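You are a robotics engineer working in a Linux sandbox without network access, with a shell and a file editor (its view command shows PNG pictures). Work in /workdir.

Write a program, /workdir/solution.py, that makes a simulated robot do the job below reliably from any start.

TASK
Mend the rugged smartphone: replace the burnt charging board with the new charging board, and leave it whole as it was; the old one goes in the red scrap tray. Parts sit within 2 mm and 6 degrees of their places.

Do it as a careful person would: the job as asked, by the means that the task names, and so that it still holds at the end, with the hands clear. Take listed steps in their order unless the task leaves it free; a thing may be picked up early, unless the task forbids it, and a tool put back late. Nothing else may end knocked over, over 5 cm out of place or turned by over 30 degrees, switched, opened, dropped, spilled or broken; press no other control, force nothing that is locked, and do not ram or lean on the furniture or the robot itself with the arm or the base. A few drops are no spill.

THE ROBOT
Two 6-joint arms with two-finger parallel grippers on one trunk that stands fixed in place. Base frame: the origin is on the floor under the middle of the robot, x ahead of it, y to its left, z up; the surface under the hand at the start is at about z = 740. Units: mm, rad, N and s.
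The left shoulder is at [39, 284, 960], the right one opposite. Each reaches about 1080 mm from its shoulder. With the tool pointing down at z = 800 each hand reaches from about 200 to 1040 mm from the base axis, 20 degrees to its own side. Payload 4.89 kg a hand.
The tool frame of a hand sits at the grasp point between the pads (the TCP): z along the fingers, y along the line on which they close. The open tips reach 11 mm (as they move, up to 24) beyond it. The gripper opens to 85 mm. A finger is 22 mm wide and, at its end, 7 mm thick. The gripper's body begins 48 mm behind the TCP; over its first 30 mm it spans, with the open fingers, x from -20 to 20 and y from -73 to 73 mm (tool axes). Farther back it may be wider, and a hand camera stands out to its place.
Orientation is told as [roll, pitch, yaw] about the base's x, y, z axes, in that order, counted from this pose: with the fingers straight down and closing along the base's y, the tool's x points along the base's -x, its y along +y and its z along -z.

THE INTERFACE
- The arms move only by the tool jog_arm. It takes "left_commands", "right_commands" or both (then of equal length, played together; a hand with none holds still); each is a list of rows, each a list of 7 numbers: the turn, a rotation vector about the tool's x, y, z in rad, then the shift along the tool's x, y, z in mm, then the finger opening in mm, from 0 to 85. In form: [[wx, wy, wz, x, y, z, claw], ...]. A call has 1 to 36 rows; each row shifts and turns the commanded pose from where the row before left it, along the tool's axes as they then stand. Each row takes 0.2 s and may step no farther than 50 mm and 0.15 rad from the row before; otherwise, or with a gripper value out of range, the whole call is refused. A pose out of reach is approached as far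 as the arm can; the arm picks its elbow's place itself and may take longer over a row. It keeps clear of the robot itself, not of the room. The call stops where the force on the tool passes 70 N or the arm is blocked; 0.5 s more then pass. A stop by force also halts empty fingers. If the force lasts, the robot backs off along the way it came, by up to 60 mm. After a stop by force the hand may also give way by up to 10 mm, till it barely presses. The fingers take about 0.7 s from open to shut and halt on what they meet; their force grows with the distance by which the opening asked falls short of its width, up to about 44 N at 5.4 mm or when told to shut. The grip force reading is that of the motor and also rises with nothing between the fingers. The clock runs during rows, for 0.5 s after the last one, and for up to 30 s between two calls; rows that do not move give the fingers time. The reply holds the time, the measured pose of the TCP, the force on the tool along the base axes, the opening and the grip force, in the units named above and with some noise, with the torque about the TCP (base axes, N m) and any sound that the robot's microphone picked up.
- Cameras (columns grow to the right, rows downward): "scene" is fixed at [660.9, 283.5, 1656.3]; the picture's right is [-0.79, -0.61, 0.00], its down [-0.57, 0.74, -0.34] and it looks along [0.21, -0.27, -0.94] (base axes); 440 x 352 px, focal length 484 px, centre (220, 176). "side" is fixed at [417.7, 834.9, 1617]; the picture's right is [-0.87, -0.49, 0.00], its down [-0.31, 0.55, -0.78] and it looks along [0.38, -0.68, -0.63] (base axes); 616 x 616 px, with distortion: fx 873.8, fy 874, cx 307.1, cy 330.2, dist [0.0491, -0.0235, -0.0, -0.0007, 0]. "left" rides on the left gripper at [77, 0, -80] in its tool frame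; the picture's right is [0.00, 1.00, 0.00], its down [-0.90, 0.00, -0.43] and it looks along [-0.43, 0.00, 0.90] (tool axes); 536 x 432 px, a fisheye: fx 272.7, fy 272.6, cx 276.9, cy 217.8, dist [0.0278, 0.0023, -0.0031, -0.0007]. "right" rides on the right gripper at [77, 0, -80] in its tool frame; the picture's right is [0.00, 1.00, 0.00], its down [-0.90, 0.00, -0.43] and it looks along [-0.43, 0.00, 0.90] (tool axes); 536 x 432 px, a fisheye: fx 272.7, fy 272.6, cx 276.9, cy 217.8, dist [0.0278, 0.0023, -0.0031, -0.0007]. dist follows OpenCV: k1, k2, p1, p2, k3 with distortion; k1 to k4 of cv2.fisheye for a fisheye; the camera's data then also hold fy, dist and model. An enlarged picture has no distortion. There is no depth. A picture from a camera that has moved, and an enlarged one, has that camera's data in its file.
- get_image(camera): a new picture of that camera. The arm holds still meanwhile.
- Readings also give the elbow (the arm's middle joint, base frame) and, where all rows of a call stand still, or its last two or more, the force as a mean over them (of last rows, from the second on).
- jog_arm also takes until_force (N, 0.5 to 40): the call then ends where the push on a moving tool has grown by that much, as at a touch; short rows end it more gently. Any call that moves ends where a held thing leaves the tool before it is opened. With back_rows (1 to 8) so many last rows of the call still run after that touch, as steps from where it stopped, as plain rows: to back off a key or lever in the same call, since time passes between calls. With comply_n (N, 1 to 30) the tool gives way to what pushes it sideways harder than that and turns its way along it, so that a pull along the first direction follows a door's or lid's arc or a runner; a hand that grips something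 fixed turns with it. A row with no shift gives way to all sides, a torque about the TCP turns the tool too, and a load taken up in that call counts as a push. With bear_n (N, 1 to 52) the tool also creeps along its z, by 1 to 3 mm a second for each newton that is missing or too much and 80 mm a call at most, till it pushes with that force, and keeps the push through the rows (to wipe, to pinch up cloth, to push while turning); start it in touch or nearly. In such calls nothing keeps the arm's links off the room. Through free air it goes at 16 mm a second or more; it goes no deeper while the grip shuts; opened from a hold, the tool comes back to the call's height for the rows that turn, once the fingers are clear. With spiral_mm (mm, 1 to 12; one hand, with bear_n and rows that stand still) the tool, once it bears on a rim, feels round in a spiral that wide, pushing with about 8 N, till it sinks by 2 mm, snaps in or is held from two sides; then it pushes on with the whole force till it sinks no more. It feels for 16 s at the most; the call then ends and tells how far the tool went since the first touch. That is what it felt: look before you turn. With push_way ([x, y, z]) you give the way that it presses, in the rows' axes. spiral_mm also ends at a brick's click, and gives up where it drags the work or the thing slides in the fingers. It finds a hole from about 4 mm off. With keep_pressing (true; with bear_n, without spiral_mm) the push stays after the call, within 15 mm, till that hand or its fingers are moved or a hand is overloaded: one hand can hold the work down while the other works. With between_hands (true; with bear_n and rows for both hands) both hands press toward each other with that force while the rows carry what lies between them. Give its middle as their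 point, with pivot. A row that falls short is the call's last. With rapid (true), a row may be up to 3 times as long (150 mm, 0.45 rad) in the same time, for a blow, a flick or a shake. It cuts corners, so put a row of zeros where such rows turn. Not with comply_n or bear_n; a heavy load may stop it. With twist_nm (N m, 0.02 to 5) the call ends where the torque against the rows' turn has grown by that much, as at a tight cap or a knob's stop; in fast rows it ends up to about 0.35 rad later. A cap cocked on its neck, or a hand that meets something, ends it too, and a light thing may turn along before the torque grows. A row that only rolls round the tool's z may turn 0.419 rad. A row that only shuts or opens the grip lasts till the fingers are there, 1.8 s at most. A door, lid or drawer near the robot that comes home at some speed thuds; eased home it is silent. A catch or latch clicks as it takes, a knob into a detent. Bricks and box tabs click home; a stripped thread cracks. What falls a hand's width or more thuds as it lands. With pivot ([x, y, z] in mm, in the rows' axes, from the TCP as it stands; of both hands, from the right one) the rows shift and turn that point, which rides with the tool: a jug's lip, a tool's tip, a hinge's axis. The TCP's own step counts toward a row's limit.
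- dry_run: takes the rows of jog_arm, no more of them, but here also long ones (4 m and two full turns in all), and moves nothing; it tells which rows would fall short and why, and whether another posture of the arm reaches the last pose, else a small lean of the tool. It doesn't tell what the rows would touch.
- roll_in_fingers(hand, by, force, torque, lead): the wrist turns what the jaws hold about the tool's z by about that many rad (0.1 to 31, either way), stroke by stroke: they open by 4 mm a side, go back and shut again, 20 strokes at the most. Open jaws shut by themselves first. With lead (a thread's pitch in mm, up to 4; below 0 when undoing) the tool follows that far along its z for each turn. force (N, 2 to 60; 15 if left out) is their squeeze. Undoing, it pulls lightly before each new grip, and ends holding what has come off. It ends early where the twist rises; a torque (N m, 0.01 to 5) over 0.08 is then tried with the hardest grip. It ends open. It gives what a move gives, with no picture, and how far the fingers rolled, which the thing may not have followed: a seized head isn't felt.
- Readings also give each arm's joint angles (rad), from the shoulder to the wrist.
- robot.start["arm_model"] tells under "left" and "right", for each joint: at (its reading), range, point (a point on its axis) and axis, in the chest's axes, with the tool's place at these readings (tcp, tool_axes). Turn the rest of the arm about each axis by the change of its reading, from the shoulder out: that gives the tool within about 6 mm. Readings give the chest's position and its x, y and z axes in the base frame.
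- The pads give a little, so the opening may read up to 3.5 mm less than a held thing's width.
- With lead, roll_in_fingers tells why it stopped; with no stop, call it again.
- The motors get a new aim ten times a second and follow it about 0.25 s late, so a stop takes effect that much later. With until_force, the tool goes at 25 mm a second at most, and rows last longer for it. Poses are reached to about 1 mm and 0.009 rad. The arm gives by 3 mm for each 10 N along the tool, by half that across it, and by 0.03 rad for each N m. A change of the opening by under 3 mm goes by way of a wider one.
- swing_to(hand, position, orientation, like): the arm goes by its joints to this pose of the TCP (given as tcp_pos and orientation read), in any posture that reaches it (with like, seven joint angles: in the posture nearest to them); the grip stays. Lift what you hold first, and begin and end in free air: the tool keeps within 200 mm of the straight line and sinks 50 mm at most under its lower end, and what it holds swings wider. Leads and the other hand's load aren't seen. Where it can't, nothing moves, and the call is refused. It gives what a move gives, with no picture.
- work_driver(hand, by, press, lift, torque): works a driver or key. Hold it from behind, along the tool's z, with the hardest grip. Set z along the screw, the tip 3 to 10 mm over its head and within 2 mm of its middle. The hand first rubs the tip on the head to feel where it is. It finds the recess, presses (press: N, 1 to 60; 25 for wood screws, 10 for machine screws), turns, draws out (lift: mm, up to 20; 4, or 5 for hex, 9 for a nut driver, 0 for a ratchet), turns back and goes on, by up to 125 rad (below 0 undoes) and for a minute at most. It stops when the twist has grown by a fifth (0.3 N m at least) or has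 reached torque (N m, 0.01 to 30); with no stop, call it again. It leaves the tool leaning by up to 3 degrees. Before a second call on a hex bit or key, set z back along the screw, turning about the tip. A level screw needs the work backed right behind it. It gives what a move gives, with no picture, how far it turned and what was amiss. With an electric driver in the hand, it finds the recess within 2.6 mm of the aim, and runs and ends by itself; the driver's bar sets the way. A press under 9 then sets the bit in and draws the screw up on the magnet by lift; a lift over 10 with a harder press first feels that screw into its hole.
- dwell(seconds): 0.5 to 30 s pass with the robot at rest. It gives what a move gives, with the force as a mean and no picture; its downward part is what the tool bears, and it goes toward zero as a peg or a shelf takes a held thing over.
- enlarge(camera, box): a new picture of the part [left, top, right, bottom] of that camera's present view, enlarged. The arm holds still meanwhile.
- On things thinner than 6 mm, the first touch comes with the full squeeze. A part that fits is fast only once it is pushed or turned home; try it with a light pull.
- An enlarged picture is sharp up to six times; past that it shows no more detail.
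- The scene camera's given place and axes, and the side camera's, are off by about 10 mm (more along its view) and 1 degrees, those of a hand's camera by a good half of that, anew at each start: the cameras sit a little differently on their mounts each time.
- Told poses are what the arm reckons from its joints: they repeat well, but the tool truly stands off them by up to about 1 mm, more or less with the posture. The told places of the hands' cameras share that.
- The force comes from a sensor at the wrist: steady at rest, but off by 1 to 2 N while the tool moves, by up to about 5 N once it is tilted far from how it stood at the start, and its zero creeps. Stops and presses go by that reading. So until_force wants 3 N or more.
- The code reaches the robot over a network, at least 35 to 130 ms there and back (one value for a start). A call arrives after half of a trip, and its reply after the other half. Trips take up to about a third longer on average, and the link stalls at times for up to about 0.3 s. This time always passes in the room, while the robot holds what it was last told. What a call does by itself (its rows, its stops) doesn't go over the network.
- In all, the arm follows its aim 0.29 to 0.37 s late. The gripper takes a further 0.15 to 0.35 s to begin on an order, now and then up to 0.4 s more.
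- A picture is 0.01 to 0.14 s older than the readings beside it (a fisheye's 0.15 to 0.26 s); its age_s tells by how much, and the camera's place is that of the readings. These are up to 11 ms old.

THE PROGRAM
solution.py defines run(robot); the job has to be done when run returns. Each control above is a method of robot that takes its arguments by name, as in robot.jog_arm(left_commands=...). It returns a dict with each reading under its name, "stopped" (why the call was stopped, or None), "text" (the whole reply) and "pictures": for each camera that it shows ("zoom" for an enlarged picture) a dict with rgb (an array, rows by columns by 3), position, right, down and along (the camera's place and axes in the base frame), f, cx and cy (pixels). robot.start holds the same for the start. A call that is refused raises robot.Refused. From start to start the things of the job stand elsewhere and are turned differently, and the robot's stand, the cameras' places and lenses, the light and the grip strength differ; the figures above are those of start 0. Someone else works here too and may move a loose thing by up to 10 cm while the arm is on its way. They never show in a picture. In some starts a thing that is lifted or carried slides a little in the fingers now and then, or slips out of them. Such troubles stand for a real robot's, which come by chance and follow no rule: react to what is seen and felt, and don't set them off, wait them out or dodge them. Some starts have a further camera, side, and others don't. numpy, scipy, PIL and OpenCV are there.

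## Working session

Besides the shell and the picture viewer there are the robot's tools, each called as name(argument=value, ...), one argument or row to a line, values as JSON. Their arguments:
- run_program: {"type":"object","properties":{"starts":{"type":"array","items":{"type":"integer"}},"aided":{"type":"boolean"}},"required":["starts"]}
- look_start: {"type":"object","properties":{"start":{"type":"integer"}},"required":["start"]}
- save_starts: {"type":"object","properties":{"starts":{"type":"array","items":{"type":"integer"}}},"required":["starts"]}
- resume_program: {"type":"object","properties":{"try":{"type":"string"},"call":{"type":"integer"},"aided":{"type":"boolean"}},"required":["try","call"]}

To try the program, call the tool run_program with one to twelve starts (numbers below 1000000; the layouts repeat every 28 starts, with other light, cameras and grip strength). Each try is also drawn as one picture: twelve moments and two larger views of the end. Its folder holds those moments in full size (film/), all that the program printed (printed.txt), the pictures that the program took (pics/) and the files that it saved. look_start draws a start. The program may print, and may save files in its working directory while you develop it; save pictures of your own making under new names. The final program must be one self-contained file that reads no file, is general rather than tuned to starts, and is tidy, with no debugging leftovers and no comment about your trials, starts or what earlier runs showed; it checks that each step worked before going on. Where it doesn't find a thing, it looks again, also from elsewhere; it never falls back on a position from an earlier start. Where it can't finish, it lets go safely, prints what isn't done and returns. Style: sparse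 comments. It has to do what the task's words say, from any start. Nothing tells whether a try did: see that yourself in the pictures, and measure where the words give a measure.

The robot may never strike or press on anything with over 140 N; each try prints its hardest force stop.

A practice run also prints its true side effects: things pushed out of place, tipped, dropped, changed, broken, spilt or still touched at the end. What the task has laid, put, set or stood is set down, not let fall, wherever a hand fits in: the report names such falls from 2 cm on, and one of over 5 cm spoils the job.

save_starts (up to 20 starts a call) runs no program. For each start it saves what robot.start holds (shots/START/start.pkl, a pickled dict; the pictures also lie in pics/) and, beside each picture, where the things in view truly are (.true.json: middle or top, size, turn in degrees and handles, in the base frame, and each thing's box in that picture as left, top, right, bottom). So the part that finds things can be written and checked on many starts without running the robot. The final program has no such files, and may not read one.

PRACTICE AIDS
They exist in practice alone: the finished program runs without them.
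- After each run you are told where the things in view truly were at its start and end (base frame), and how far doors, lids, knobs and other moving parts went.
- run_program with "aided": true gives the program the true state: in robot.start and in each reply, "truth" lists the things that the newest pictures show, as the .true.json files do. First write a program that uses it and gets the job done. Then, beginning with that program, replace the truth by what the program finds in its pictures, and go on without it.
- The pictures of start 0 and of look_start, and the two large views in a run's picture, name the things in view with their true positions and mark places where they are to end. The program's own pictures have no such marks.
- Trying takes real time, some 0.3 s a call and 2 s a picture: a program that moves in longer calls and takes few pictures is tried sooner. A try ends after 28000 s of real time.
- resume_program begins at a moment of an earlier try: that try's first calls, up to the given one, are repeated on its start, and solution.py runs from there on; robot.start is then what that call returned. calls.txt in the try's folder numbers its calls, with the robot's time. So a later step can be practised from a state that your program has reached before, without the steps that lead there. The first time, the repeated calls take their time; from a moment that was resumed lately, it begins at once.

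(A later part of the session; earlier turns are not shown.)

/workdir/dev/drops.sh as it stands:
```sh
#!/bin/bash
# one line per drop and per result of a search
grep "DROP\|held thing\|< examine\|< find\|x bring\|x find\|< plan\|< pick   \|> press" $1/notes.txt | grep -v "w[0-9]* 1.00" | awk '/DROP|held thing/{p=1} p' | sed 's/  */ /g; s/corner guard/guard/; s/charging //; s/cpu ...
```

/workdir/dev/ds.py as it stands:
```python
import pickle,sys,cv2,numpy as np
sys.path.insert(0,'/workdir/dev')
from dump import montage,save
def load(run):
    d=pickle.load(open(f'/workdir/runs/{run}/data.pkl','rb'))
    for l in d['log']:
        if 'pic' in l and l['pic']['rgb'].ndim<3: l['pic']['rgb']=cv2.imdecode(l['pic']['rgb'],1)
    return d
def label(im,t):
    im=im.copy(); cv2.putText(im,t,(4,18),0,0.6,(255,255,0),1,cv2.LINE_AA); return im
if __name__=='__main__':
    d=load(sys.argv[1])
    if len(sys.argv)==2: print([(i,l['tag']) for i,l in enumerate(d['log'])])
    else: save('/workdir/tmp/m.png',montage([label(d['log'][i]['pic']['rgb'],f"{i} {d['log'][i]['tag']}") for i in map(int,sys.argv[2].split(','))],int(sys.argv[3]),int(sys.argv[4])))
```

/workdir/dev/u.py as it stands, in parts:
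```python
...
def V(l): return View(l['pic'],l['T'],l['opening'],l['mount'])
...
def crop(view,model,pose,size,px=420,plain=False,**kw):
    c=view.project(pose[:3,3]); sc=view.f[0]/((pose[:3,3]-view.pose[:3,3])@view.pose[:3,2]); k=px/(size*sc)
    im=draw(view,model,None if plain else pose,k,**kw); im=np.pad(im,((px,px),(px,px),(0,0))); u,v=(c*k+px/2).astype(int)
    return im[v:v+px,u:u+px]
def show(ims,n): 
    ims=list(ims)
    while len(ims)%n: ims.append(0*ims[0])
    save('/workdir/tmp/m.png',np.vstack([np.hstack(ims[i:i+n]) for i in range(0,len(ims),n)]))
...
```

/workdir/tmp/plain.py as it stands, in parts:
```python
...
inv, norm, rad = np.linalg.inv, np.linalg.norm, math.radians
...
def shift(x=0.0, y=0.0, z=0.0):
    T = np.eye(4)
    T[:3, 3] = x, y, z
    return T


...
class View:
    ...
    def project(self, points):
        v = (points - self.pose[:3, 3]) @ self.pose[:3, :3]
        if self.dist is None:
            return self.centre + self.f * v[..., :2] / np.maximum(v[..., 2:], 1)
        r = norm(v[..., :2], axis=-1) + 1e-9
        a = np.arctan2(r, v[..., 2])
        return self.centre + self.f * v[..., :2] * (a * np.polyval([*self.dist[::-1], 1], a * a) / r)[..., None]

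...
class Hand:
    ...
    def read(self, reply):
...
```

View /workdir/tmp/m.png

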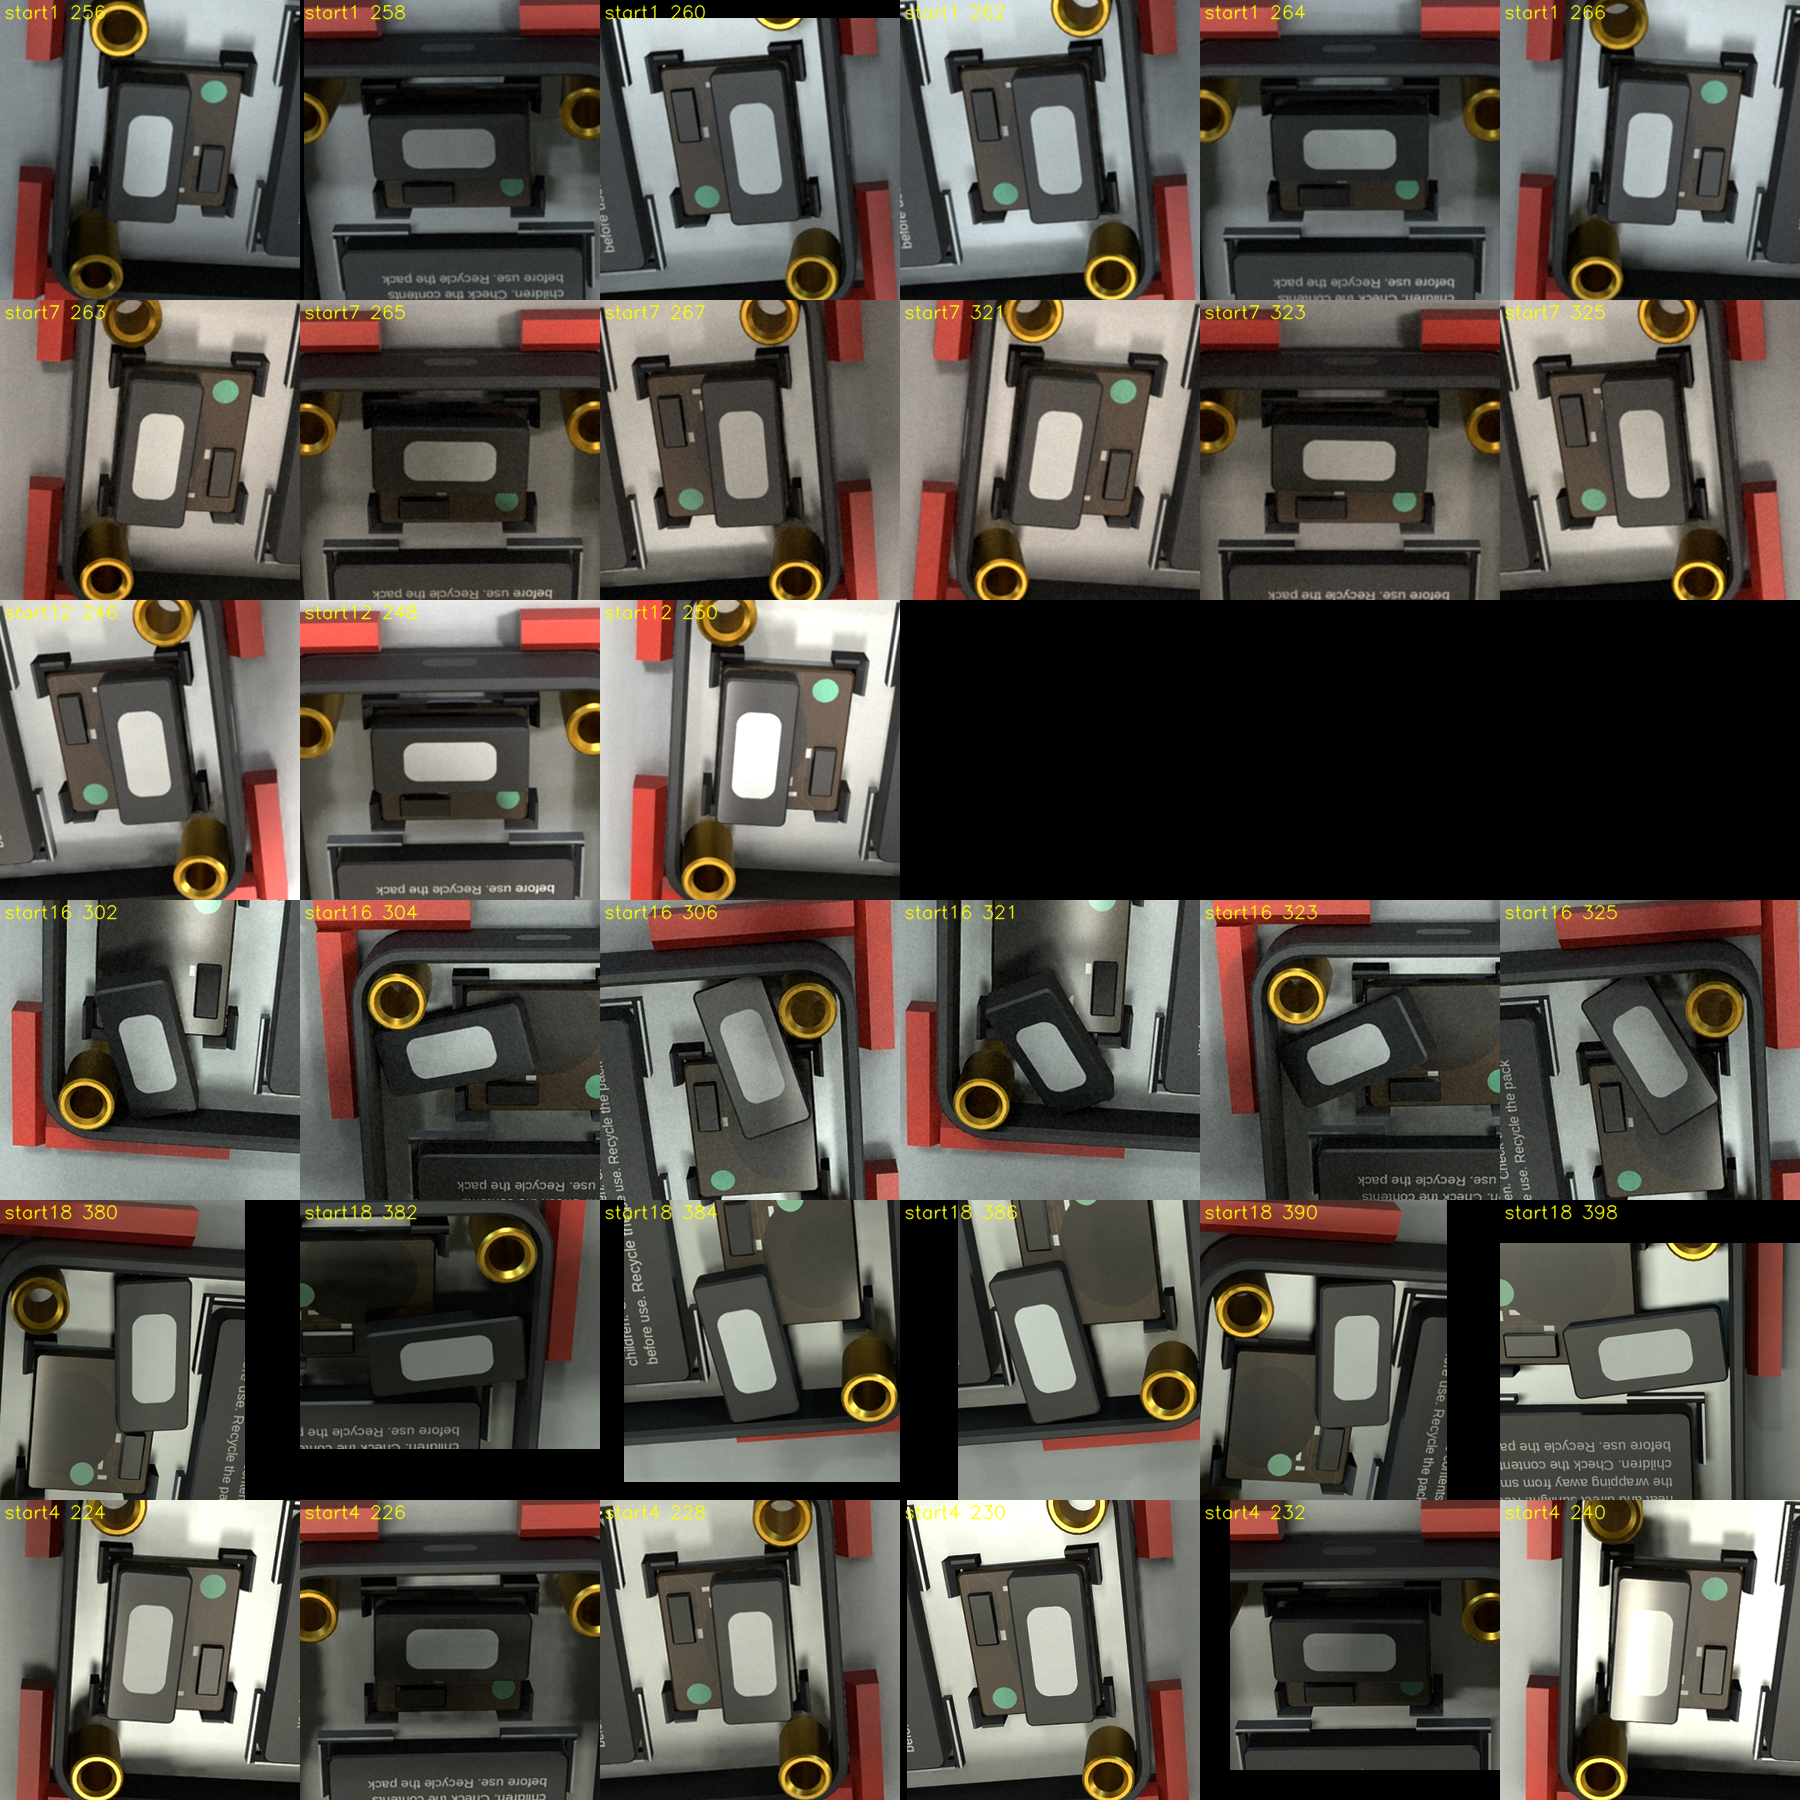

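```bash
cd /workdir && dev/drops.sh runs/025_start4 170 | grep -n "" | sed -n '1,200p' | grep -i "board\|DROP" | head -30; grep -n "new charging" runs/025_start4/notes.txt | cut -c1-230 | head -40
```

```text
1:63 #### DROP guard 2 row 7 of 15
4:172 #### DROP link cable row 0 of 13
7:216 #### DROP loudspeaker row 0 of 11
12:294 #### DROP new board row 3 of 14
15:308 < plan new board (G([1.5 -0.0 24.6|0 0 180] w26 0.91) P(mat) [672.9 -46.7 0.0|0 0 -90]) 
21:339 #### DROP new board row 4 of 12
24:353 < plan new board (G([18.3 0.0 -20.8|0 135 0] w26 0.43) P(mat) [673.7 -50.2 11.5|-0 -110 -0]) 
25:362 #### DROP new board row 7 of 17
28:388 #### DROP at hover
31:402 < plan new board (G([-1.5 0.0 26.3|28 -0 178] w26 0.42) P(mat) [747.9 153.4 0.0|0 0 -90]) 
36:484 #### DROP link cable row 8 of 14
12:  26   55.5   81  > examine new charging board [603.8 -19.3 750.0|0 0 -6]
13:  32   71.6  112    < identify new charging board F([603.7 -19.6 750.1|1 0 -5] sh0.71 sc15)  err [-0.3, 0.4, -0.4] true [604.0, -20.0, 753.0] yaw -5.0 tilt 0 (mine -5 1) cpu 4.6
221: 287  484.5  638  > bring new charging board P(phone)
223: 289  487.5  642    < glance new charging board True [603.8 -19.5 750.1|1 0 -5] err [-0.2, 0.5, -0.4] true [604.0, -20.0, 753.0] yaw -5.0 tilt 0 (mine -5 1) 
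224: 289  487.5  642    < plan new charging board (G([1.5 0.0 26.0|0 -17 0] w26 1.00) P(phone) [0.0 0.0 0.0|0 0 0])  
225: 289  487.5  642    > pick new charging board G([1.5 0.0 26.0|0 -17 0] w26 1.00)
227: 294  494.8  648    > deliver new charging board G([2.8 0.0 26.1|0 -17 0] w26 1.00) P(phone) [0.0 0.0 0.0|0 0 0]
228: 294  494.8  648      #### DROP new charging board row 3 of 14
230: 296  499.0  652    > set_aside new charging board
232: 296  499.0  652    > find new charging board [651.0, 4.3, 780.5]
233: 300  505.1  664      < identify new charging board F([645.0 -14.9 741.0|1 -5 174] sh0.72 sc38)  err [-0.0, -0.0, 1.5] true [645.0, -15.0, 742.0] yaw -7.0 tilt 176 (mine 174 4) cpu 1.2
234: 300  505.1  664      > examine new charging board [645.0 -14.9 741.0|1 -5 174]
235: 306  520.8  686        < identify new charging board F([644.9 -14.7 739.6|7 -2 173] sh0.66 sc53)  err [0.1, 0.3, 0.1] true [645.0, -15.0, 742.0] yaw -7.0 tilt 176 (mine 173 4) cpu 4.3
238: 308  530.5  696      < free_spots new charging board ([672.9 -46.7 0.0|0 0 0] [675.9 -97.7 0.0|0 0 0] [657.9 1.3 0.0|0 0 0])  
239: 308  530.5  696    < plan new charging board (G([1.5 -0.0 24.6|0 0 180] w26 0.91) P(mat) [672.9 -46.7 0.0|0 0 -90])  cpu 1.2
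240: 308  530.5  696    > pick new charging board G([1.5 -0.0 24.6|0 0 180] w26 0.91)
243: 318  545.5  709    > examine new charging board [644.9 -14.7 739.6|7 -2 173]
244: 324  557.5  728      < identify new charging board F([644.9 -14.7 739.6|1 4 -7] sh0.00 sc-66)  !!err [-1.9, -36.7, 0.1] true [647.0, 22.0, 742.0] yaw -5.0 tilt 176 (mine -7 4) cpu 2.4
246: 324  557.5  728    > find new charging board [644.9, -14.7, 739.6]
247: 328  566.7  742      < identify new charging board F([646.3 22.4 740.3|6 -3 175] sh0.68 sc32)  err [-0.6, 0.3, 0.8] true [647.0, 22.0, 742.0] yaw -5.0 tilt 176 (mine 176 4) cpu 1.4
248: 328  566.7  742      > examine new charging board [646.3 22.4 740.3|6 -3 175]
249: 334  583.0  763        < identify new charging board F([646.3 22.6 739.9|1 5 -4] sh0.71 sc58)  err [-0.5, 0.5, 0.4] true [647.0, 22.0, 742.0] yaw -5.0 tilt 176 (mine -4 5) cpu 3.9
252: 334  583.0  763    < plan new charging board (G([1.5 0.0 26.0|0 -17 0] w26 1.00) P(phone) [0.0 0.0 0.0|0 0 0])  
253: 334  583.0  763    > pick new charging board G([1.5 0.0 26.0|0 -17 0] w26 1.00)
255: 339  597.0  775    > deliver new charging board G([1.2 0.0 25.5|0 -17 0] w26 1.00) P(phone) [0.0 0.0 0.0|0 0 0]
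256: 339  597.0  775      #### DROP new charging board row 4 of 12
258: 341  600.9  778    > set_aside new charging board
260: 341  600.9  778    > find new charging board [700.0, 38.4, 777.4]
261: 345  606.5  788      < identify new charging board F([666.2 38.4 740.9|-1 -2 -153] sh0.43 sc9)  err [-0.7, 0.5, 1.4] true [667.0, 38.0, 742.0] yaw 27.0 tilt 176 (mine -153 2) cpu 1.5
262: 345  606.5  788      > examine new charging board [666.2 38.4 740.9|-1 -2 -153]
263: 351  623.0  809        < identify new charging board F([666.7 38.8 742.7|40 -169 1] sh0.70 sc40)  err [-0.6, 0.7, -1.8] true [667.0, 38.0, 742.0] yaw 27.0 tilt 176 (mine 27 173) cpu 4.5
266: 353  633.0  818      < free_spots new charging board ([673.7 -50.2 0.0|0 0 0] [673.7 150.8 0.0|0 0 0] [658.7 39.8 0.0|0 0 0])  
267: 353  633.0  819    < plan new charging board (G([18.3 0.0 -20.8|0 135 0] w26 0.43) P(mat) [673.7 -50.2 11.5|-0 -110 -0])  cpu 1.2
268: 353  633.0  819    > pick new charging board G([18.3 0.0 -20.8|0 135 0] w26 0.43)
270: 362  646.7  831    > deliver new charging board G([18.4 0.0 -20.8|0 135 0] w26 0.43) P(mat) [673.7 -50.2 11.5|-0 -110 -0]
271: 362  646.7  831      #### DROP new charging board row 7 of 17
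273: 364  651.5  835    > set_aside new charging board
275: 364  651.5  835    > find new charging board [673.7, 1.2, 780.0]
276: 368  657.0  847      < identify new charging board F([646.3 -5.2 739.8|-1 -0 13] sh0.66 sc30)  err [0.3, 0.8, 0.3] true [646.0, -6.0, 742.0] yaw 13.0 tilt 176 (mine 13 1) cpu 1.5
277: 368  657.0  847      > examine new charging board [646.3 -5.2 739.8|-1 -0 13]
```

```bash
cd /workdir && dev/drops.sh runs/025_start2 190 | tail -22; grep -l "held thing" runs/0[12]*/*.txt | head -20
```

```text
43 #### DROP guard 1 row 4 of 11
55 < examine True [882.1 71.4 746.5|-91 0 -8] err [0.2, -0.1, -0.6] true [882.0, 73.0, 747.0] yaw 19.0 tilt 90 (mine -106 91) 
55 < find [882.1 71.4 746.5|-91 0 -8] err [0.2, -0.1, -0.6] true [882.0, 73.0, 747.0] yaw 19.0 tilt 90 (mine -106 91) 
57 < plan guard 1 (G([-0.0 -22.2 8.0|63 -63 73] w15 0.94) P(mat) [826.1 57.4 5.8|-40 40 -83]) 
82 < examine True [825.3 57.7 743.9|-35 36 -83] err [0.4, 0.7, -1.0] true [826.0, 57.0, 746.0] yaw 270.0 tilt 47 (mine -86 46) 
84 < plan guard 1 (G([-0.0 -7.2 27.1|28 -28 87] w15 0.82) P(pin block) [0.0 0.0 0.0|-0 -0 -90]) 
125 #### DROP guard 2 row 9 of 15
137 < examine True [900.6 3.7 744.2|-14 44 31] err [0.5, 0.3, -0.8] true [901.0, 4.0, 746.0] yaw -57.0 tilt 47 (mine 33 46) 
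137 < find [900.6 3.7 744.2|-14 44 31] err [0.5, 0.3, -0.8] true [901.0, 4.0, 746.0] yaw -57.0 tilt 47 (mine 33 46) 
139 < plan guard 2 (G([-27.9 0.0 16.5|0 -81 0] w12 0.35) P(mat) [820.6 4.7 5.8|0 51 0]) 
146 . the held thing left the tool; the commanded pose is now the [894.2, -0.0, 775.9] [-1.9, 0.3, 0.4] 0.0
148 < pick 
154 < examine True [912.9 13.4 751.1|-26 144 1] err [-0.3, 0.5, -1.2] true [914.0, 13.0, 751.0] yaw 112.0 tilt 144 (mine 19 146) 
156 < plan guard 2 
156 x bring Stuck('the fingers cannot get at the guard 2')
runs/019_start0/printed.txt
runs/020_start1/notes.txt
runs/020_start5/notes.txt
runs/020_start6/notes.txt
runs/020_start9/notes.txt
runs/025_start12/notes.txt
runs/025_start16/notes.txt
runs/025_start2/notes.txt
runs/025_start4/notes.txt
runs/025_start8/notes.txt
```

```bash
cd /workdir && for r in 020_start1 020_start5 020_start6 020_start9; do echo $r; grep -B6 -A2 "held thing" runs/$r/notes.txt | cut -c1-200; done; grep -B3 -A1 "held thing" runs/019_start0/printed.txt | cut -c1-200;  for r in 025_start12 025_start16 025_start4 025_start8; do echo $r; grep -B3 "held thing" runs/$r/notes.txt | cut -c1-200; done
```

```text
020_start1
down charging board 315.3 [790.0, 100.0, 787.7] [0.0, -0.4, 1.8] 26.0 the force on the tool change  3 [ 0.5 -0.3  1.9]
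grip loudspeaker 327.0 [827.8, 244.9, 765.3] [-0.1, -0.5, 1.4] 26.0   0 [ 0.4 -0.1  0.1] 
down loudspeaker 338.6 [794.6, 99.5, 789.0] [0.3, -2.1, -0.1] 26.0 the force on the tool change ['snap'] 1 [ 0.1 -0.4  0. ]
grip link cable 351.3 [829.6, 199.9, 764.4] [-0.4, -0.3, 1.2] 9.9   1 [-0.3 -0.1 -0.5] 
down link cable 361.6 [829.6, 94.4, 789.4] [0.1, -0.6, 0.8] 9.9 the force on the tool change ['snap'] 0 [ 0.  -0.5  0.3]
grip back cover 376.8 [796.8, 344.7, 778.8] [-0.6, -0.7, 0.7] 35.9   2 [-0.1 -0.3  0.7] 
!! LOST 383.3 [825.5, 171.1, 815.1] [-0.7, 0.4, -0.2] 0.0 the held thing left the tool 
    387.0 [796.6, 80.1, 949.8] [-0.1, -0.6, 0.4] 85.3   charging board [788.0, 100.0, 762.0] -90.0 0 [760.0, 765.0]
    387.0 [796.6, 80.1, 949.8] [-0.1, -0.6, 0.4] 85.3   back cover [818.0, 220.0, 745.0] -94.0 0 [740.0, 750.0]
020_start5
down charging board 248.8 [789.8, 99.8, 786.4] [0.3, 0.2, 0.8] 26.0 the force on the tool change  4 [ 0.3 -0.5  0.4]
grip loudspeaker 262.1 [827.3, 245.0, 765.2] [-0.1, 0.9, 0.2] 26.0   2 [ 0.  0. -0.] 
down loudspeaker 273.5 [793.5, 100.0, 788.8] [-0.5, 0.1, 0.4] 26.0 the force on the tool change ['snap'] 1 [-0.5  0.  -0.1]
grip link cable 290.3 [829.9, 200.3, 765.5] [0.0, 0.6, -0.1] 10.0   5 [-0.1  0.3  0.5] 
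down link cable 299.8 [829.6, 94.9, 790.4] [-0.4, 0.0, 1.4] 10.0 the force on the tool change ['snap'] 0 [-0.3 -0.4  0.2]
grip back cover 314.0 [796.9, 345.0, 778.1] [0.0, 0.2, 0.8] 36.0   2 [-0.1  0.   0.1] 
!! LOST 320.2 [821.6, 191.7, 816.3] [-0.8, 0.4, -0.7] 0.0 the held thing left the tool 
    323.4 [796.9, 80.4, 950.1] [0.0, -0.4, 0.1] 85.2   charging board [788.0, 100.0, 762.0] -90.0 0 [760.0, 765.0]
    323.4 [796.9, 80.4, 950.1] [0.0, -0.4, 0.1] 85.2   back cover [814.0, 247.0, 746.0] -86.0 3 [740.0, 753.0]
020_start6
grip link cable 191.8 [830.5, 44.6, 789.2] [0.3, -0.7, -0.6] 9.9  ['pop'] 2 [ 0.5 -0.4 -0.4] 
down link cable 202.9 [830.6, 149.4, 764.3] [0.9, -0.5, -0.2] 9.9 the force on the tool change  1 [ 0.1 -0.2 -0.2]
grip loudspeaker 217.5 [794.7, 49.9, 789.1] [0.5, -1.0, -0.6] 25.8  ['pop'] 3 [ 0.6 -0.1  0.3] 
down loudspeaker 233.8 [828.3, 194.7, 765.6] [1.0, -0.6, -0.2] 25.8 the force on the tool change  5 [ 0.3 -0.2  0.2]
grip burnt charging board 250.8 [789.0, 49.4, 786.5] [0.3, -3.4, 0.4] 25.8   5 [0.  0.2 1.3] 
tray lean 254.0 [789.6, 50.5, 816.5] [0.1, -0.7, -1.3] 25.8   0 0
!! LOST 258.1 [670.4, -71.8, 781.3] [0.7, -0.6, -1.2] 0.0 the held thing left the tool 
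    261.6 [796.4, 29.8, 950.2] [0.2, -0.8, -0.6] 85.3   charging board [780.0, -72.0, 753.0] -126.0 0 [751.0, 756.0]
    261.6 [796.4, 29.8, 950.2] [0.2, -0.8, -0.6] 85.3   back cover [797.0, 295.0, 756.0] -90.0 0 [751.0, 761.0]
020_start9
down back cover 164.3 [847.2, 444.8, 778.3] [0.2, -0.6, 2.2] 36.0 the force on the tool change  1 [ 0.  -0.4 -0.3]
grip link cable 181.3 [880.3, 194.8, 789.3] [-0.8, 0.1, 0.8] 10.0   4 [ 0.4 -0.2 -0.4] 
down link cable 191.4 [880.2, 299.9, 764.4] [-0.6, 0.4, 1.2] 10.0 the force on the tool change ['pop'] 0 [-0.1  0.1 -0.2]
grip loudspeaker 203.2 [843.4, 199.8, 789.2] [-0.3, -1.3, 1.1] 26.0   0 [-0.6  0.1  0.3] 
down loudspeaker 213.8 [876.7, 344.8, 765.7] [-0.8, 0.4, 2.1] 26.0 the force on the tool change ['pop'] 0 [0.  0.  0.2]
grip burnt charging board 226.2 [839.8, 200.2, 786.8] [-0.3, -1.3, 1.7] 26.0   0 [ 0.3  0.1 -0. ] 
!! LOST 229.2 [839.5, 200.4, 816.0] [-0.6, -0.6, 0.1] 0.0 the held thing left the tool 
    233.0 [846.9, 179.7, 949.7] [-0.3, 0.1, 0.5] 84.8   charging board [867.0, 109.0, 753.0] -94.0 0 [751.0, 756.0]
    233.0 [846.9, 179.7, 949.7] [-0.3, 0.1, 0.5] 84.8   back cover [847.0, 445.0, 756.0] -90.0 0 [751.0, 761.0]
grip corner guard 99.2 [725.9, 76.6, 797.7] [0.0, -2.3, 0.2] 14.7   4 [-0.2  0.3 -0.4] 
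down corner guard 112.0 [821.3, -110.2, 775.5] [0.7, 0.3, 1.2] 14.7 the force on the tool change ['pop'] 2 [ 0.2 -0.2 -0.2]
grip corner guard 130.1 [724.9, 123.3, 799.2] [0.3, -0.1, 0.2] 14.7  ['pop'] 4 [0.  0.2 0.3] 
!! LOST 135.8 [803.9, -91.5, 817.5] [-1.4, 3.4, 0.8] 0.0 the held thing left the tool 
{'name': 'corner guard', 'centre': [823.0, -110.0, 751.0], 'size': [15.0, 15.0, 15.0], 'yaw': -105.0, 'tilt': 0, 'foot_top_z': [744.0, 759.0]}
025_start12
 371  710.8  938      < free_spots loudspeaker ([809.0 149.9 0.0|0 0 0] [878.0 137.9 0.0|0 0 0] [818.0 -48.1 0.0|0 0 0])  
 371  710.8  939    < plan loudspeaker (G([-23.6 0.0 -5.2|-0 -108 -0] w26 0.75) P(mat) [809.0 149.9 6.0|0 90 0])  cpu 1.5
 371  710.8  939    > pick loudspeaker G([-23.6 0.0 -5.2|-0 -108 -0] w26 0.75)
 375  720.3  947      . the held thing left the tool; the commanded pose is now the  ['heard: pop, pop'] [877.0, 70.7, 798.4] [0.1, 1.1, 0.1] 0.0
025_start16
 189  356.6  471    > pick back cover G([0.0 0.0 26.9|0 0 0] w36 1.00)
 200  372.1  485    < pick  G([0.1 0.0 27.2|0 0 0] w36 1.00)  
 200  372.1  485    > deliver back cover G([0.1 0.0 27.2|0 0 0] w36 1.00) P(cover rest) [0.0 0.0 0.0|0 0 0]
 201  374.9  488      . the held thing left the tool; the commanded pose is now the   [816.8, 226.4, 814.3] [0.3, 0.4, 0.2] 0.0
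025_start4
 308  530.5  696      < free_spots new charging board ([672.9 -46.7 0.0|0 0 0] [675.9 -97.7 0.0|0 0 0] [657.9 1.3 0.0|0 0 0])  
 308  530.5  696    < plan new charging board (G([1.5 -0.0 24.6|0 0 180] w26 0.91) P(mat) [672.9 -46.7 0.0|0 0 -90])  cpu 1.2
 308  530.5  696    > pick new charging board G([1.5 -0.0 24.6|0 0 180] w26 0.91)
 316  542.6  707      . the held thing left the tool; the commanded pose is now the   [645.2, -14.6, 764.2] [0.3, 0.2, 0.5] 0.0
025_start8
 489  912.4 1216    > pick back cover G([0.0 0.0 26.9|0 0 0] w36 1.00)
 495  922.3 1225    < pick  G([0.1 0.0 26.8|0 0 0] w36 1.00)  
 495  922.3 1225    > deliver back cover G([0.1 0.0 26.8|0 0 0] w36 1.00) P(phone) [0.0 0.0 0.0|0 0 0]
 496  924.4 1227      . the held thing left the tool; the commanded pose is now the   [754.8, 341.5, 805.4] [0.7, -0.2, -0.2] 0.0
```

```bash
cd /workdir && cat > dev/t9.py <<'E'
exec(open('/workdir/dev/u.py').read())
ims=[]
for run,name,tn,calls in (('025_start4','new charging board','charging board',(28,30,32,302,304,306,347,349,351)),('025_start2','corner guard 2','corner guard',range(133,155))):
    d=load(run)
    for l in d['log']:
        if int(l['tag'].split()[0]) not in calls or 'examine' not in l['tag']: continue
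        v=V(l)
        t=[t for t in l['truth'] if t['name']==tn]
        t=min(t,key=lambda t:norm(v.project(np.array(t['centre']))-268)); c=np.array(t['centre'])
        print(run,l['tag'],t['centre'],t['yaw'],t.get('tilt'))
        ims.append(label(crop(v,[],shift(*c),55,px=300,plain=True),run[4:]+' '+l['tag'].split()[0]))
show(ims,6)
E
python3 dev/t9.py
```

```text
025_start4 28 examine new charging board [604.0, -20.0, 753.0] -95.0 0
025_start4 30 examine new charging board [604.0, -20.0, 753.0] -95.0 0
025_start4 32 examine new charging board [604.0, -20.0, 753.0] -95.0 0
025_start4 302 examine new charging board [645.0, -15.0, 742.0] -97.0 176
025_start4 304 examine new charging board [645.0, -15.0, 742.0] -97.0 176
025_start4 306 examine new charging board [645.0, -15.0, 742.0] -97.0 176
025_start4 347 examine new charging board [667.0, 38.0, 742.0] -63.0 176
025_start4 349 examine new charging board [667.0, 38.0, 742.0] -63.0 176
025_start4 351 examine new charging board [667.0, 38.0, 742.0] -63.0 176
025_start2 133 examine corner guard 2 [901.0, 4.0, 746.0] -147.0 47
025_start2 135 examine corner guard 2 [901.0, 4.0, 746.0] -147.0 47
025_start2 137 examine corner guard 2 [901.0, 4.0, 746.0] -147.0 47
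025_start2 150 examine corner guard 2 [914.0, 13.0, 751.0] 22.0 144
025_start2 152 examine corner guard 2 [914.0, 13.0, 751.0] 22.0 144
025_start2 154 examine corner guard 2 [914.0, 13.0, 751.0] 22.0 144
```

View /workdir/tmp/m.png

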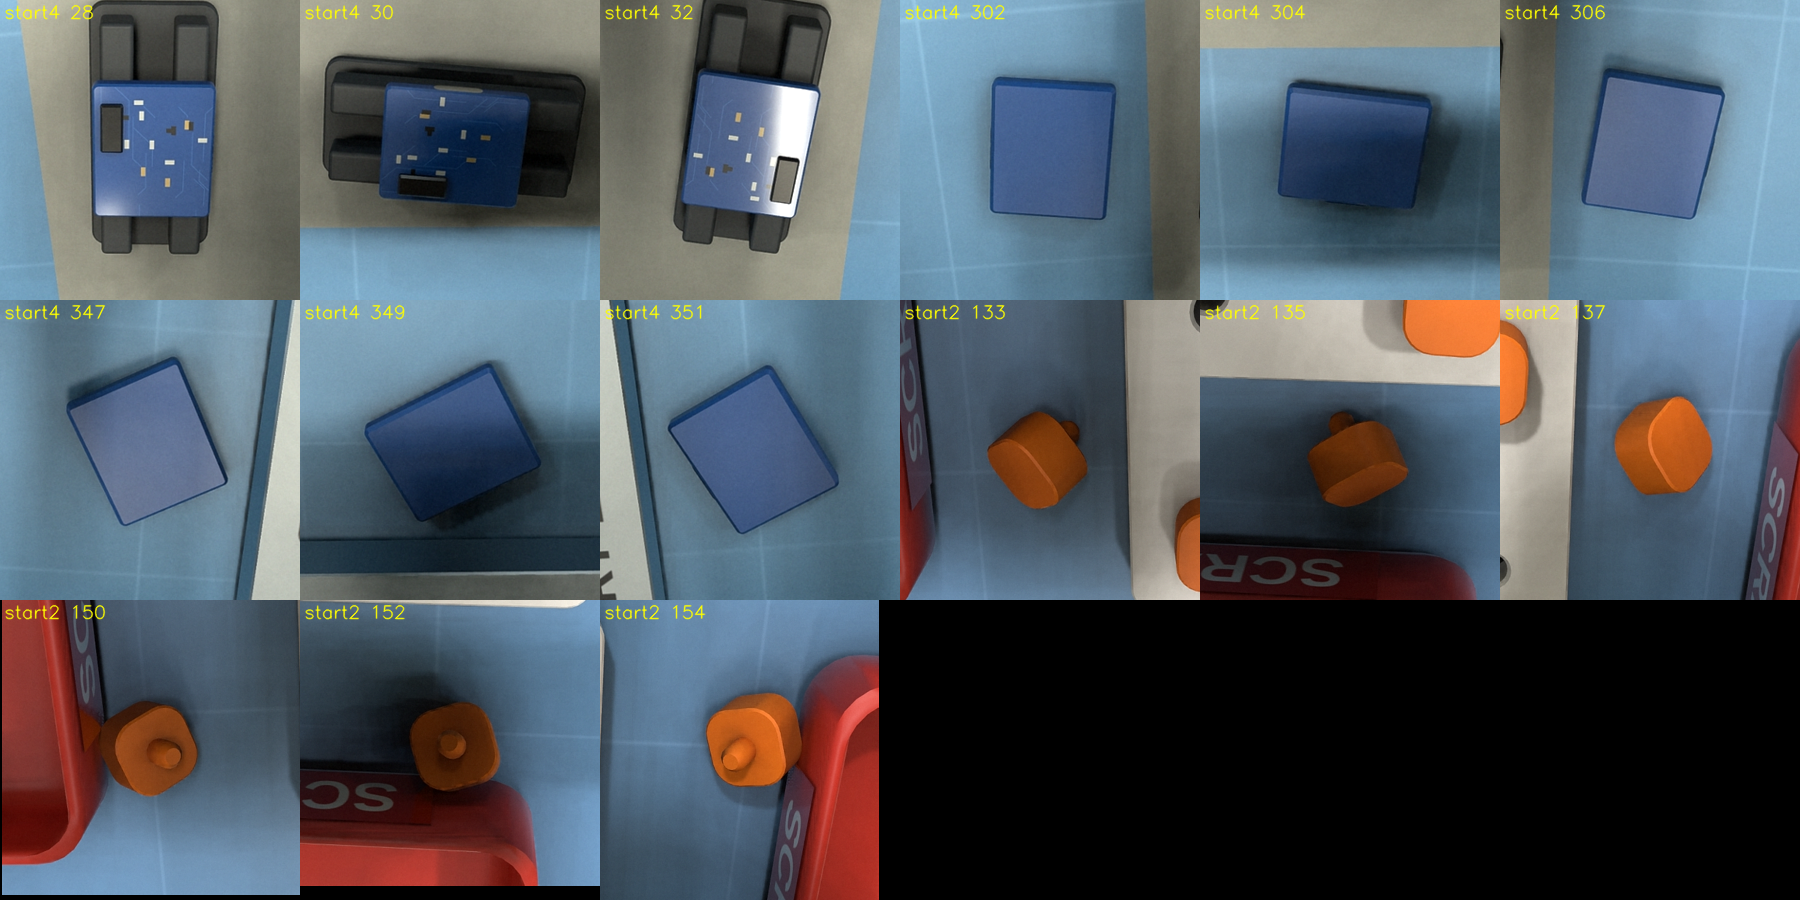

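```bash
cd /workdir && awk '/DROP loudspeaker/{p=1} p' runs/025_start16/notes.txt | grep -v "< identify\|fit F" | sed 's/  */ /g' | cut -c1-190 | head -40; echo; awk '/DROP loudspeaker/{p=1} p' runs/025_start18/notes.txt | grep -v "fit F" | sed 's/  */ /g' | cut -c1-190 | head -30;  echo; awk '/DROP at hover/{n++} n>=1' runs/025_start4/notes.txt | grep -v "fit F" | sed 's/  */ /g' | cut -c1-190 | head -50
```

```text
 278 521.5 668 #### DROP loudspeaker row 2 of 11
 280 525.3 672 x deliver Upset()
 280 525.3 672 > set_aside loudspeaker
 280 525.3 672 < set_aside 
 280 525.3 672 > find loudspeaker [802.8, 59.6, 784.0]
 284 531.2 683 > examine loudspeaker [840.5 92.1 770.7|-4 35 -3]
 290 547.1 702 < examine False [783.7 100.3 764.2|0 -0 -0] !!err [-3.3, 15.3, 0.7] true [787.0, 85.0, 766.0] yaw 16.0 tilt 14 (mine -0 0) cpu 2.4
 290 547.1 702 > examine loudspeaker [833.5 103.5 759.0|9 76 13]
 296 560.4 720 < examine False [783.7 100.3 764.2|0 -0 -0] !!err [-3.3, 15.3, 0.7] true [787.0, 85.0, 766.0] yaw 16.0 tilt 14 (mine -0 0) cpu 2.1
 300 567.4 735 > examine loudspeaker [786.5 86.4 763.7|14 -2 15]
 306 582.3 756 < examine True [786.6 86.4 763.4|13 -1 15] err [-0.4, 0.8, -0.2] true [787.0, 85.0, 766.0] yaw 16.0 tilt 14 (mine 16 13) cpu 2.7
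 306 582.3 756 < find [786.6 86.4 763.4|13 -1 15] err [-0.4, 0.8, -0.2] true [787.0, 85.0, 766.0] yaw 16.0 tilt 14 (mine 16 13) cpu 13.8
 308 590.3 765 < free_spots loudspeaker ([787.6 3.4 0.0|0 0 0] [781.6 201.4 0.0|0 0 0] [727.6 198.4 0.0|0 0 0]) 
 308 590.3 766 < plan loudspeaker (G([0.0 17.3 25.5|-7 -7 -90] w12 0.63) P(mat) [787.6 3.4 0.0|0 0 0]) cpu 1.4
 308 590.3 766 > pick loudspeaker G([0.0 17.3 25.5|-7 -7 -90] w12 0.63)
 319 608.0 783 < pick 
 319 608.0 783 > examine loudspeaker [786.6 86.4 763.4|13 -1 15]
 325 618.9 800 < examine True [788.1 86.5 763.0|21 -5 28] err [0.1, 0.5, -0.7] true [788.0, 85.0, 766.0] yaw 30.0 tilt 21 (mine 30 21) cpu 2.6
 327 626.8 811 < free_spots loudspeaker ([789.1 3.5 0.0|0 0 0] [783.1 201.5 0.0|0 0 0] [717.1 12.5 0.0|0 0 0]) 
 327 626.8 812 < plan loudspeaker (G([0.0 18.5 27.9|-28 -28 -87] w12 0.41) P(mat) [789.1 3.5 0.0|0 0 0]) cpu 1.6
 327 626.8 812 > pick loudspeaker G([0.0 18.5 27.9|-28 -28 -87] w12 0.41)
 334 639.6 825 < pick 
 334 639.6 825 > examine loudspeaker [788.1 86.5 763.0|21 -5 28]
 340 650.8 841 < examine True [788.1 86.4 763.2|22 -6 28] err [0.1, 0.4, 0.5] true [788.0, 85.0, 765.0] yaw 31.0 tilt 22 (mine 30 22) cpu 2.6
 342 658.9 850 < free_spots loudspeaker ([789.1 3.4 0.0|0 0 0] [783.1 201.4 0.0|0 0 0] [717.1 12.4 0.0|0 0 0]) 
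 342 658.9 851 < plan loudspeaker (G([0.0 23.1 24.9|-14 14 89] w12 0.25) P(mat) [789.1 3.4 0.0|0 0 0]) cpu 1.6
 342 658.9 851 > pick loudspeaker G([0.0 23.1 24.9|-14 14 89] w12 0.25)
 350 674.3 866 < pick 
 350 674.3 866 > examine loudspeaker [788.1 86.4 763.2|22 -6 28]
 356 685.9 882 < examine True [788.2 86.5 762.7|21 -6 29] err [0.1, 0.5, 0.1] true [788.0, 85.0, 765.0] yaw 32.0 tilt 22 (mine 32 22) cpu 2.2
 358 693.4 890 < free_spots loudspeaker ([789.2 3.5 0.0|0 0 0] [783.2 201.5 0.0|0 0 0] [717.2 12.5 0.0|0 0 0]) 
 358 693.4 890 < plan loudspeaker cpu 1.6
 358 693.4 890 x bring Stuck('the fingers cannot get at the loudspeaker')
 358 693.4 890 > set_aside link cable
 358 693.4 890 < set_aside 

 309 587.1 810 #### DROP loudspeaker row 2 of 11
 311 590.7 814 x deliver Upset()
 311 590.7 814 > set_aside loudspeaker
 311 590.7 814 < set_aside 
 311 590.7 814 > find loudspeaker [714.0, 144.8, 784.7]
 315 596.2 822 < identify loudspeaker F([748.5 108.6 760.4|-9 1 -3] sh0.60 sc1) !!err [52.6, -6.0, -3.1] true [696.0, 115.0, 766.0] yaw 7.0 tilt 0 (mine -3 9) 
 315 596.2 823 < identify loudspeaker F([667.0 119.5 747.0|77 64 76] sh0.68 sc0) !!err [-26.5, 4.5, -19.1] true [696.0, 115.0, 766.0] yaw 7.0 tilt 0 (mine -177 91) 
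 315 596.2 824 < identify loudspeaker F([748.5 127.7 741.6|72 -75 69] sh0.80 sc8) !!err [52.5, 10.2, -24.7] true [696.0, 115.0, 766.0] yaw 7.0 tilt 0 (mine 90 96) 
 315 596.2 824 < identify loudspeaker F([671.7 103.0 738.3|2 43 1] sh0.53 sc-19) !!err [-22.6, -12.0, -25.8] true [696.0, 115.0, 766.0] yaw 7.0 tilt 0 (mine 0 43) 
 315 596.2 824 > examine loudspeaker [748.5 127.7 741.6|72 -75 69]
 321 612.1 844 < identify loudspeaker F([743.0 127.4 747.1|47 -47 81] sh0.56 sc-3) !!err [47.0, 10.2, -17.7] true [696.0, 115.0, 766.0] yaw 7.0 tilt 0 (mine 90 61) cpu 1.9
 321 612.1 844 < examine False [683.4 99.4 763.4|0 -0 -0] !!err [-12.6, -15.6, -0.1] true [696.0, 115.0, 766.0] yaw 7.0 tilt 0 (mine -0 0) cpu 2.2
 321 612.1 844 > examine loudspeaker [748.5 108.6 760.4|-9 1 -3]
 327 624.8 861 < identify loudspeaker F([740.4 122.1 768.3|-79 79 63] sh0.70 sc31) !!err [44.4, 9.5, 1.7] true [696.0, 115.0, 766.0] yaw 7.0 tilt 0 (mine 90 103) cpu 2.1
 327 624.8 861 < examine True [740.4 122.1 768.3|-79 -79 -62] !!err [44.4, 9.5, 1.7] true [696.0, 115.0, 766.0] yaw 7.0 tilt 0 (mine -90 103) cpu 2.5
 327 624.8 861 < find [740.4 122.1 768.3|-79 -79 -62] !!err [44.4, 9.5, 1.7] true [696.0, 115.0, 766.0] yaw 7.0 tilt 0 (mine -90 103) cpu 8.0
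 329 632.5 869 < free_spots loudspeaker ([747.4 201.1 0.0|0 0 0] [696.4 201.1 0.0|0 0 0] [798.4 198.1 0.0|0 0 0]) 
 329 632.5 870 < plan loudspeaker (G([27.3 0.0 2.5|69 69 69] w5 1.00) P(mat) [747.4 201.1 6.0|-69 -69 -69]) cpu 1.5
 329 632.5 870 > pick loudspeaker G([27.3 0.0 2.5|69 69 69] w5 1.00)
 337 644.9 880 < pick 
 337 644.9 880 > examine loudspeaker [740.4 122.1 768.3|-79 -79 -62]
 343 657.3 898 < identify loudspeaker F([739.3 122.9 769.2|-87 -89 -56] sh0.73 sc41) !!err [43.4, 10.2, 2.1] true [696.0, 115.0, 766.0] yaw 7.0 tilt 0 (mine -90 116) cpu 1.7
 343 657.3 898 < examine True [739.3 122.9 769.2|-87 -89 -56] !!err [43.4, 10.2, 2.1] true [696.0, 115.0, 766.0] yaw 7.0 tilt 0 (mine -90 116) cpu 2.0
 345 664.5 906 < free_spots loudspeaker ([740.3 198.9 0.0|0 0 0] [689.3 198.9 0.0|0 0 0] [791.3 198.9 0.0|0 0 0]) 
 345 664.5 906 < plan loudspeaker (G([27.0 -0.0 1.3|137 -0 117] w26 0.55) P(mat) [740.3 198.9 4.7|77 -0 162]) cpu 1.4
 345 664.5 906 > pick loudspeaker G([27.0 -0.0 1.3|137 -0 117] w26 0.55)
 352 677.5 918 < pick 
 352 677.5 918 > examine loudspeaker [739.3 122.9 769.2|-87 -89 -56]
 358 688.4 934 < identify loudspeaker F([740.4 124.9 767.6|-101 -102 -41] sh0.65 sc23) !!err [44.4, 11.7, -0.2] true [696.0, 115.0, 766.0] yaw 7.0 tilt 0 (mine -90 136) cpu 1.8
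 358 688.4 934 < examine True [740.4 124.9 767.6|-101 -102 -41] !!err [44.4, 11.7, -0.2] true [696.0, 115.0, 766.0] yaw 7.0 tilt 0 (mine -90 136) cpu 2.1

 388 698.9 895 #### DROP at hover
 390 701.9 898 x deliver Upset()
 390 701.9 898 > set_aside new charging board
 390 701.9 898 < set_aside 
 390 701.9 898 > find new charging board [701.8, 28.2, 773.8]
 394 706.5 908 < identify new charging board F([737.6 50.3 760.4|0 3 179] sh0.61 sc24) err [-0.4, 0.4, 0.9] true [738.0, 50.0, 762.0] yaw 0.0 tilt 176 (mine 179 2) cpu 1.4
 394 706.5 908 > examine new charging board [737.6 50.3 760.4|0 3 179]
 400 722.6 932 < identify new charging board F([737.9 50.4 759.6|-6 0 -180] sh0.64 sc39) err [0.1, 0.4, 0.0] true [738.0, 50.0, 762.0] yaw 0.0 tilt 176 (mine -180 4) cpu 4.2
 400 722.6 932 < examine True [737.9 50.4 759.6|-6 0 -180] err [0.1, 0.4, 0.0] true [738.0, 50.0, 762.0] yaw 0.0 tilt 176 (mine -180 4) cpu 5.1
 400 722.6 932 < find [737.9 50.4 759.6|-6 0 -180] err [0.1, 0.4, 0.0] true [738.0, 50.0, 762.0] yaw 0.0 tilt 176 (mine -180 4) cpu 8.7
 402 732.6 942 < free_spots new charging board ([747.9 153.4 0.0|0 0 0] [714.9 -50.6 0.0|0 0 0] [696.9 156.4 0.0|0 0 0]) 
 402 732.6 942 < plan new charging board (G([-1.5 0.0 26.3|28 -0 178] w26 0.42) P(mat) [747.9 153.4 0.0|0 0 -90]) cpu 1.2
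 402 732.6 942 > pick new charging board G([-1.5 0.0 26.3|28 -0 178] w26 0.42)
 409 743.5 952 < pick G([-1.0 0.0 26.6|28 -0 178] w26 0.42) 
 409 743.5 952 > deliver new charging board G([-1.0 0.0 26.6|28 -0 178] w26 0.42) P(mat) [747.9 153.4 0.0|0 0 -90]
 411 747.6 959 < in_hand new charging board G([-1.0 -0.2 26.6|28 -0 178] w26 0.42) moved [-0.0 0.2 0.0|0 0 -0] err [-0.2, 0.4, -0.6] true [748.0, 153.0, 782.0] yaw 90.0 tilt 179 (mine -90 0)
 413 751.5 963 feel new charging board True dz 0.3 before [ 0.24 -0.15] after [-0.06 -0.05] df [-0.4 -0.3 1.2]
 415 754.3 966 < deliver 
 417 756.4 969 < glance new charging board True [748.1 153.4 739.1|-0 -0 -90] err [0.1, 0.4, -0.4] true [748.0, 153.0, 742.0] yaw 90.0 tilt 176 (mine -90 0) 
 417 756.4 969 < plan new charging board (G([1.5 0.0 26.0|0 -17 0] w26 1.00) P(phone) [0.0 0.0 0.0|0 0 0]) 
 417 756.4 969 > pick new charging board G([1.5 0.0 26.0|0 -17 0] w26 1.00)
 424 770.1 980 < pick G([1.3 0.0 26.3|0 -17 0] w26 1.00) 
 424 770.1 980 > deliver new charging board G([1.3 0.0 26.3|0 -17 0] w26 1.00) P(phone) [0.0 0.0 0.0|0 0 0]
 426 774.4 986 < in_hand new charging board G([1.3 -0.2 26.3|0 -17 0] w26 1.00) moved [0.0 0.2 0.0|0 0 0] err [-0.5, 0.8, -0.7] true [738.0, 50.0, 781.0] yaw 179.0 tilt 176 (mine -1 0) 
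 430 780.0 991 feel new charging board True dz 0.8 before [0.34 0. ] after [-0.26 -0.2 ] df [-0.8 0.3 0.4]
 432 783.0 993 < deliver 
 434 785.2 996 < glance new charging board True [738.8 50.3 759.1|0 -0 0] err [0.8, 0.3, -0.4] true [738.0, 50.0, 762.0] yaw 180.0 tilt 176 (mine 0 0) 
 434 785.2 996 > examine new charging board [738.8 50.3 759.1|0 -0 0]
 440 798.5 1014 < identify new charging board F([738.0 50.2 759.6|1 -3 1] sh0.63 sc47) err [-0.1, 0.1, 0.1] true [738.0, 50.0, 762.0] yaw 180.0 tilt 176 (mine 1 3) cpu 3.8
 440 798.5 1014 < examine True [738.0 50.2 759.6|1 -3 1] err [-0.1, 0.1, 0.1] true [738.0, 50.0, 762.0] yaw 180.0 tilt 176 (mine 1 3) cpu 4.6
 440 798.5 1014 < bring cpu 54.1
 440 798.5 1014 > bring loudspeaker P(phone)
 442 807.2 1021 < glance loudspeaker True [767.1 -48.1 739.0|-0 0 0] err [0.1, -0.1, -1.5] true [767.0, -48.0, 743.0] yaw 0.0 tilt 0 (mine 0 0) 
 442 807.2 1021 < plan loudspeaker (G([10.7 0.0 24.8|0 0 0] w26 1.00) P(phone) [0.0 0.0 0.0|0 0 0]) 
 442 807.2 1021 > pick loudspeaker G([10.7 0.0 24.8|0 0 0] w26 1.00)
 448 816.1 1029 < pick G([11.1 0.0 25.5|0 0 0] w26 1.00) 
 448 816.1 1029 > deliver loudspeaker G([11.1 0.0 25.5|0 0 0] w26 1.00) P(phone) [0.0 0.0 0.0|0 0 0]
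 450 819.2 1035 < in_hand loudspeaker G([11.1 -0.3 25.5|0 0 0] w26 1.00) moved [-0.0 0.3 0.0|0 -0 0] err [-0.1, 0.2, -1.4] true [733.0, 50.0, 781.0] yaw -1.0 tilt 1 (mine -1 0) 
 452 822.7 1040 . the force on the tool changed by as much as was asked; the c ['heard: snap'] [744.1, 49.7, 788.4] [0.3, 0.2, 0.2] 26.1
 452 822.7 1040 feel loudspeaker True snap dz -0.1 before [0.14 0.1 ] after [ 0.04 -0. ] df [0.4 0.2 0.3]
 453 824.0 1042 . None ['heard: pop'] [744.1, 49.8, 788.4] [-0.5, 0.7, 0.1] 31.9
 454 825.3 1043 < deliver 
 456 827.4 1046 < glance loudspeaker True [733.7 50.1 763.1|0 -0 -1] !!err [0.7, 0.1, -2.4] true [733.0, 50.0, 768.0] yaw -1.0 tilt 0 (mine -1 0) 
 456 827.4 1046 > examine loudspeaker [733.7 50.1 763.1|0 -0 -1]
 462 841.0 1064 < identify loudspeaker F([733.3 50.2 763.7|0 -0 -1] sh0.76 sc79) err [0.3, 0.2, -1.8] true [733.0, 50.0, 768.0] yaw -1.0 tilt 0 (mine -1 0) cpu 1.9
 462 841.0 1064 < examine True [733.3 50.2 763.7|0 -0 -1] err [0.3, 0.2, -1.8] true [733.0, 50.0, 768.0] yaw -1.0 tilt 0 (mine -1 0) cpu 2.2
 462 841.0 1064 > press loudspeaker
 465 852.3 1075 < press 
 465 852.3 1075 > examine loudspeaker [733.3 50.2 763.7|0 -0 -1]
 471 865.8 1093 < identify loudspeaker F([733.1 50.1 763.5|1 -0 -1] sh0.79 sc82) !!err [0.1, 0.1, -2.0] true [733.0, 50.0, 768.0] yaw -1.0 tilt 0 (mine -1 1) cpu 2.1
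```

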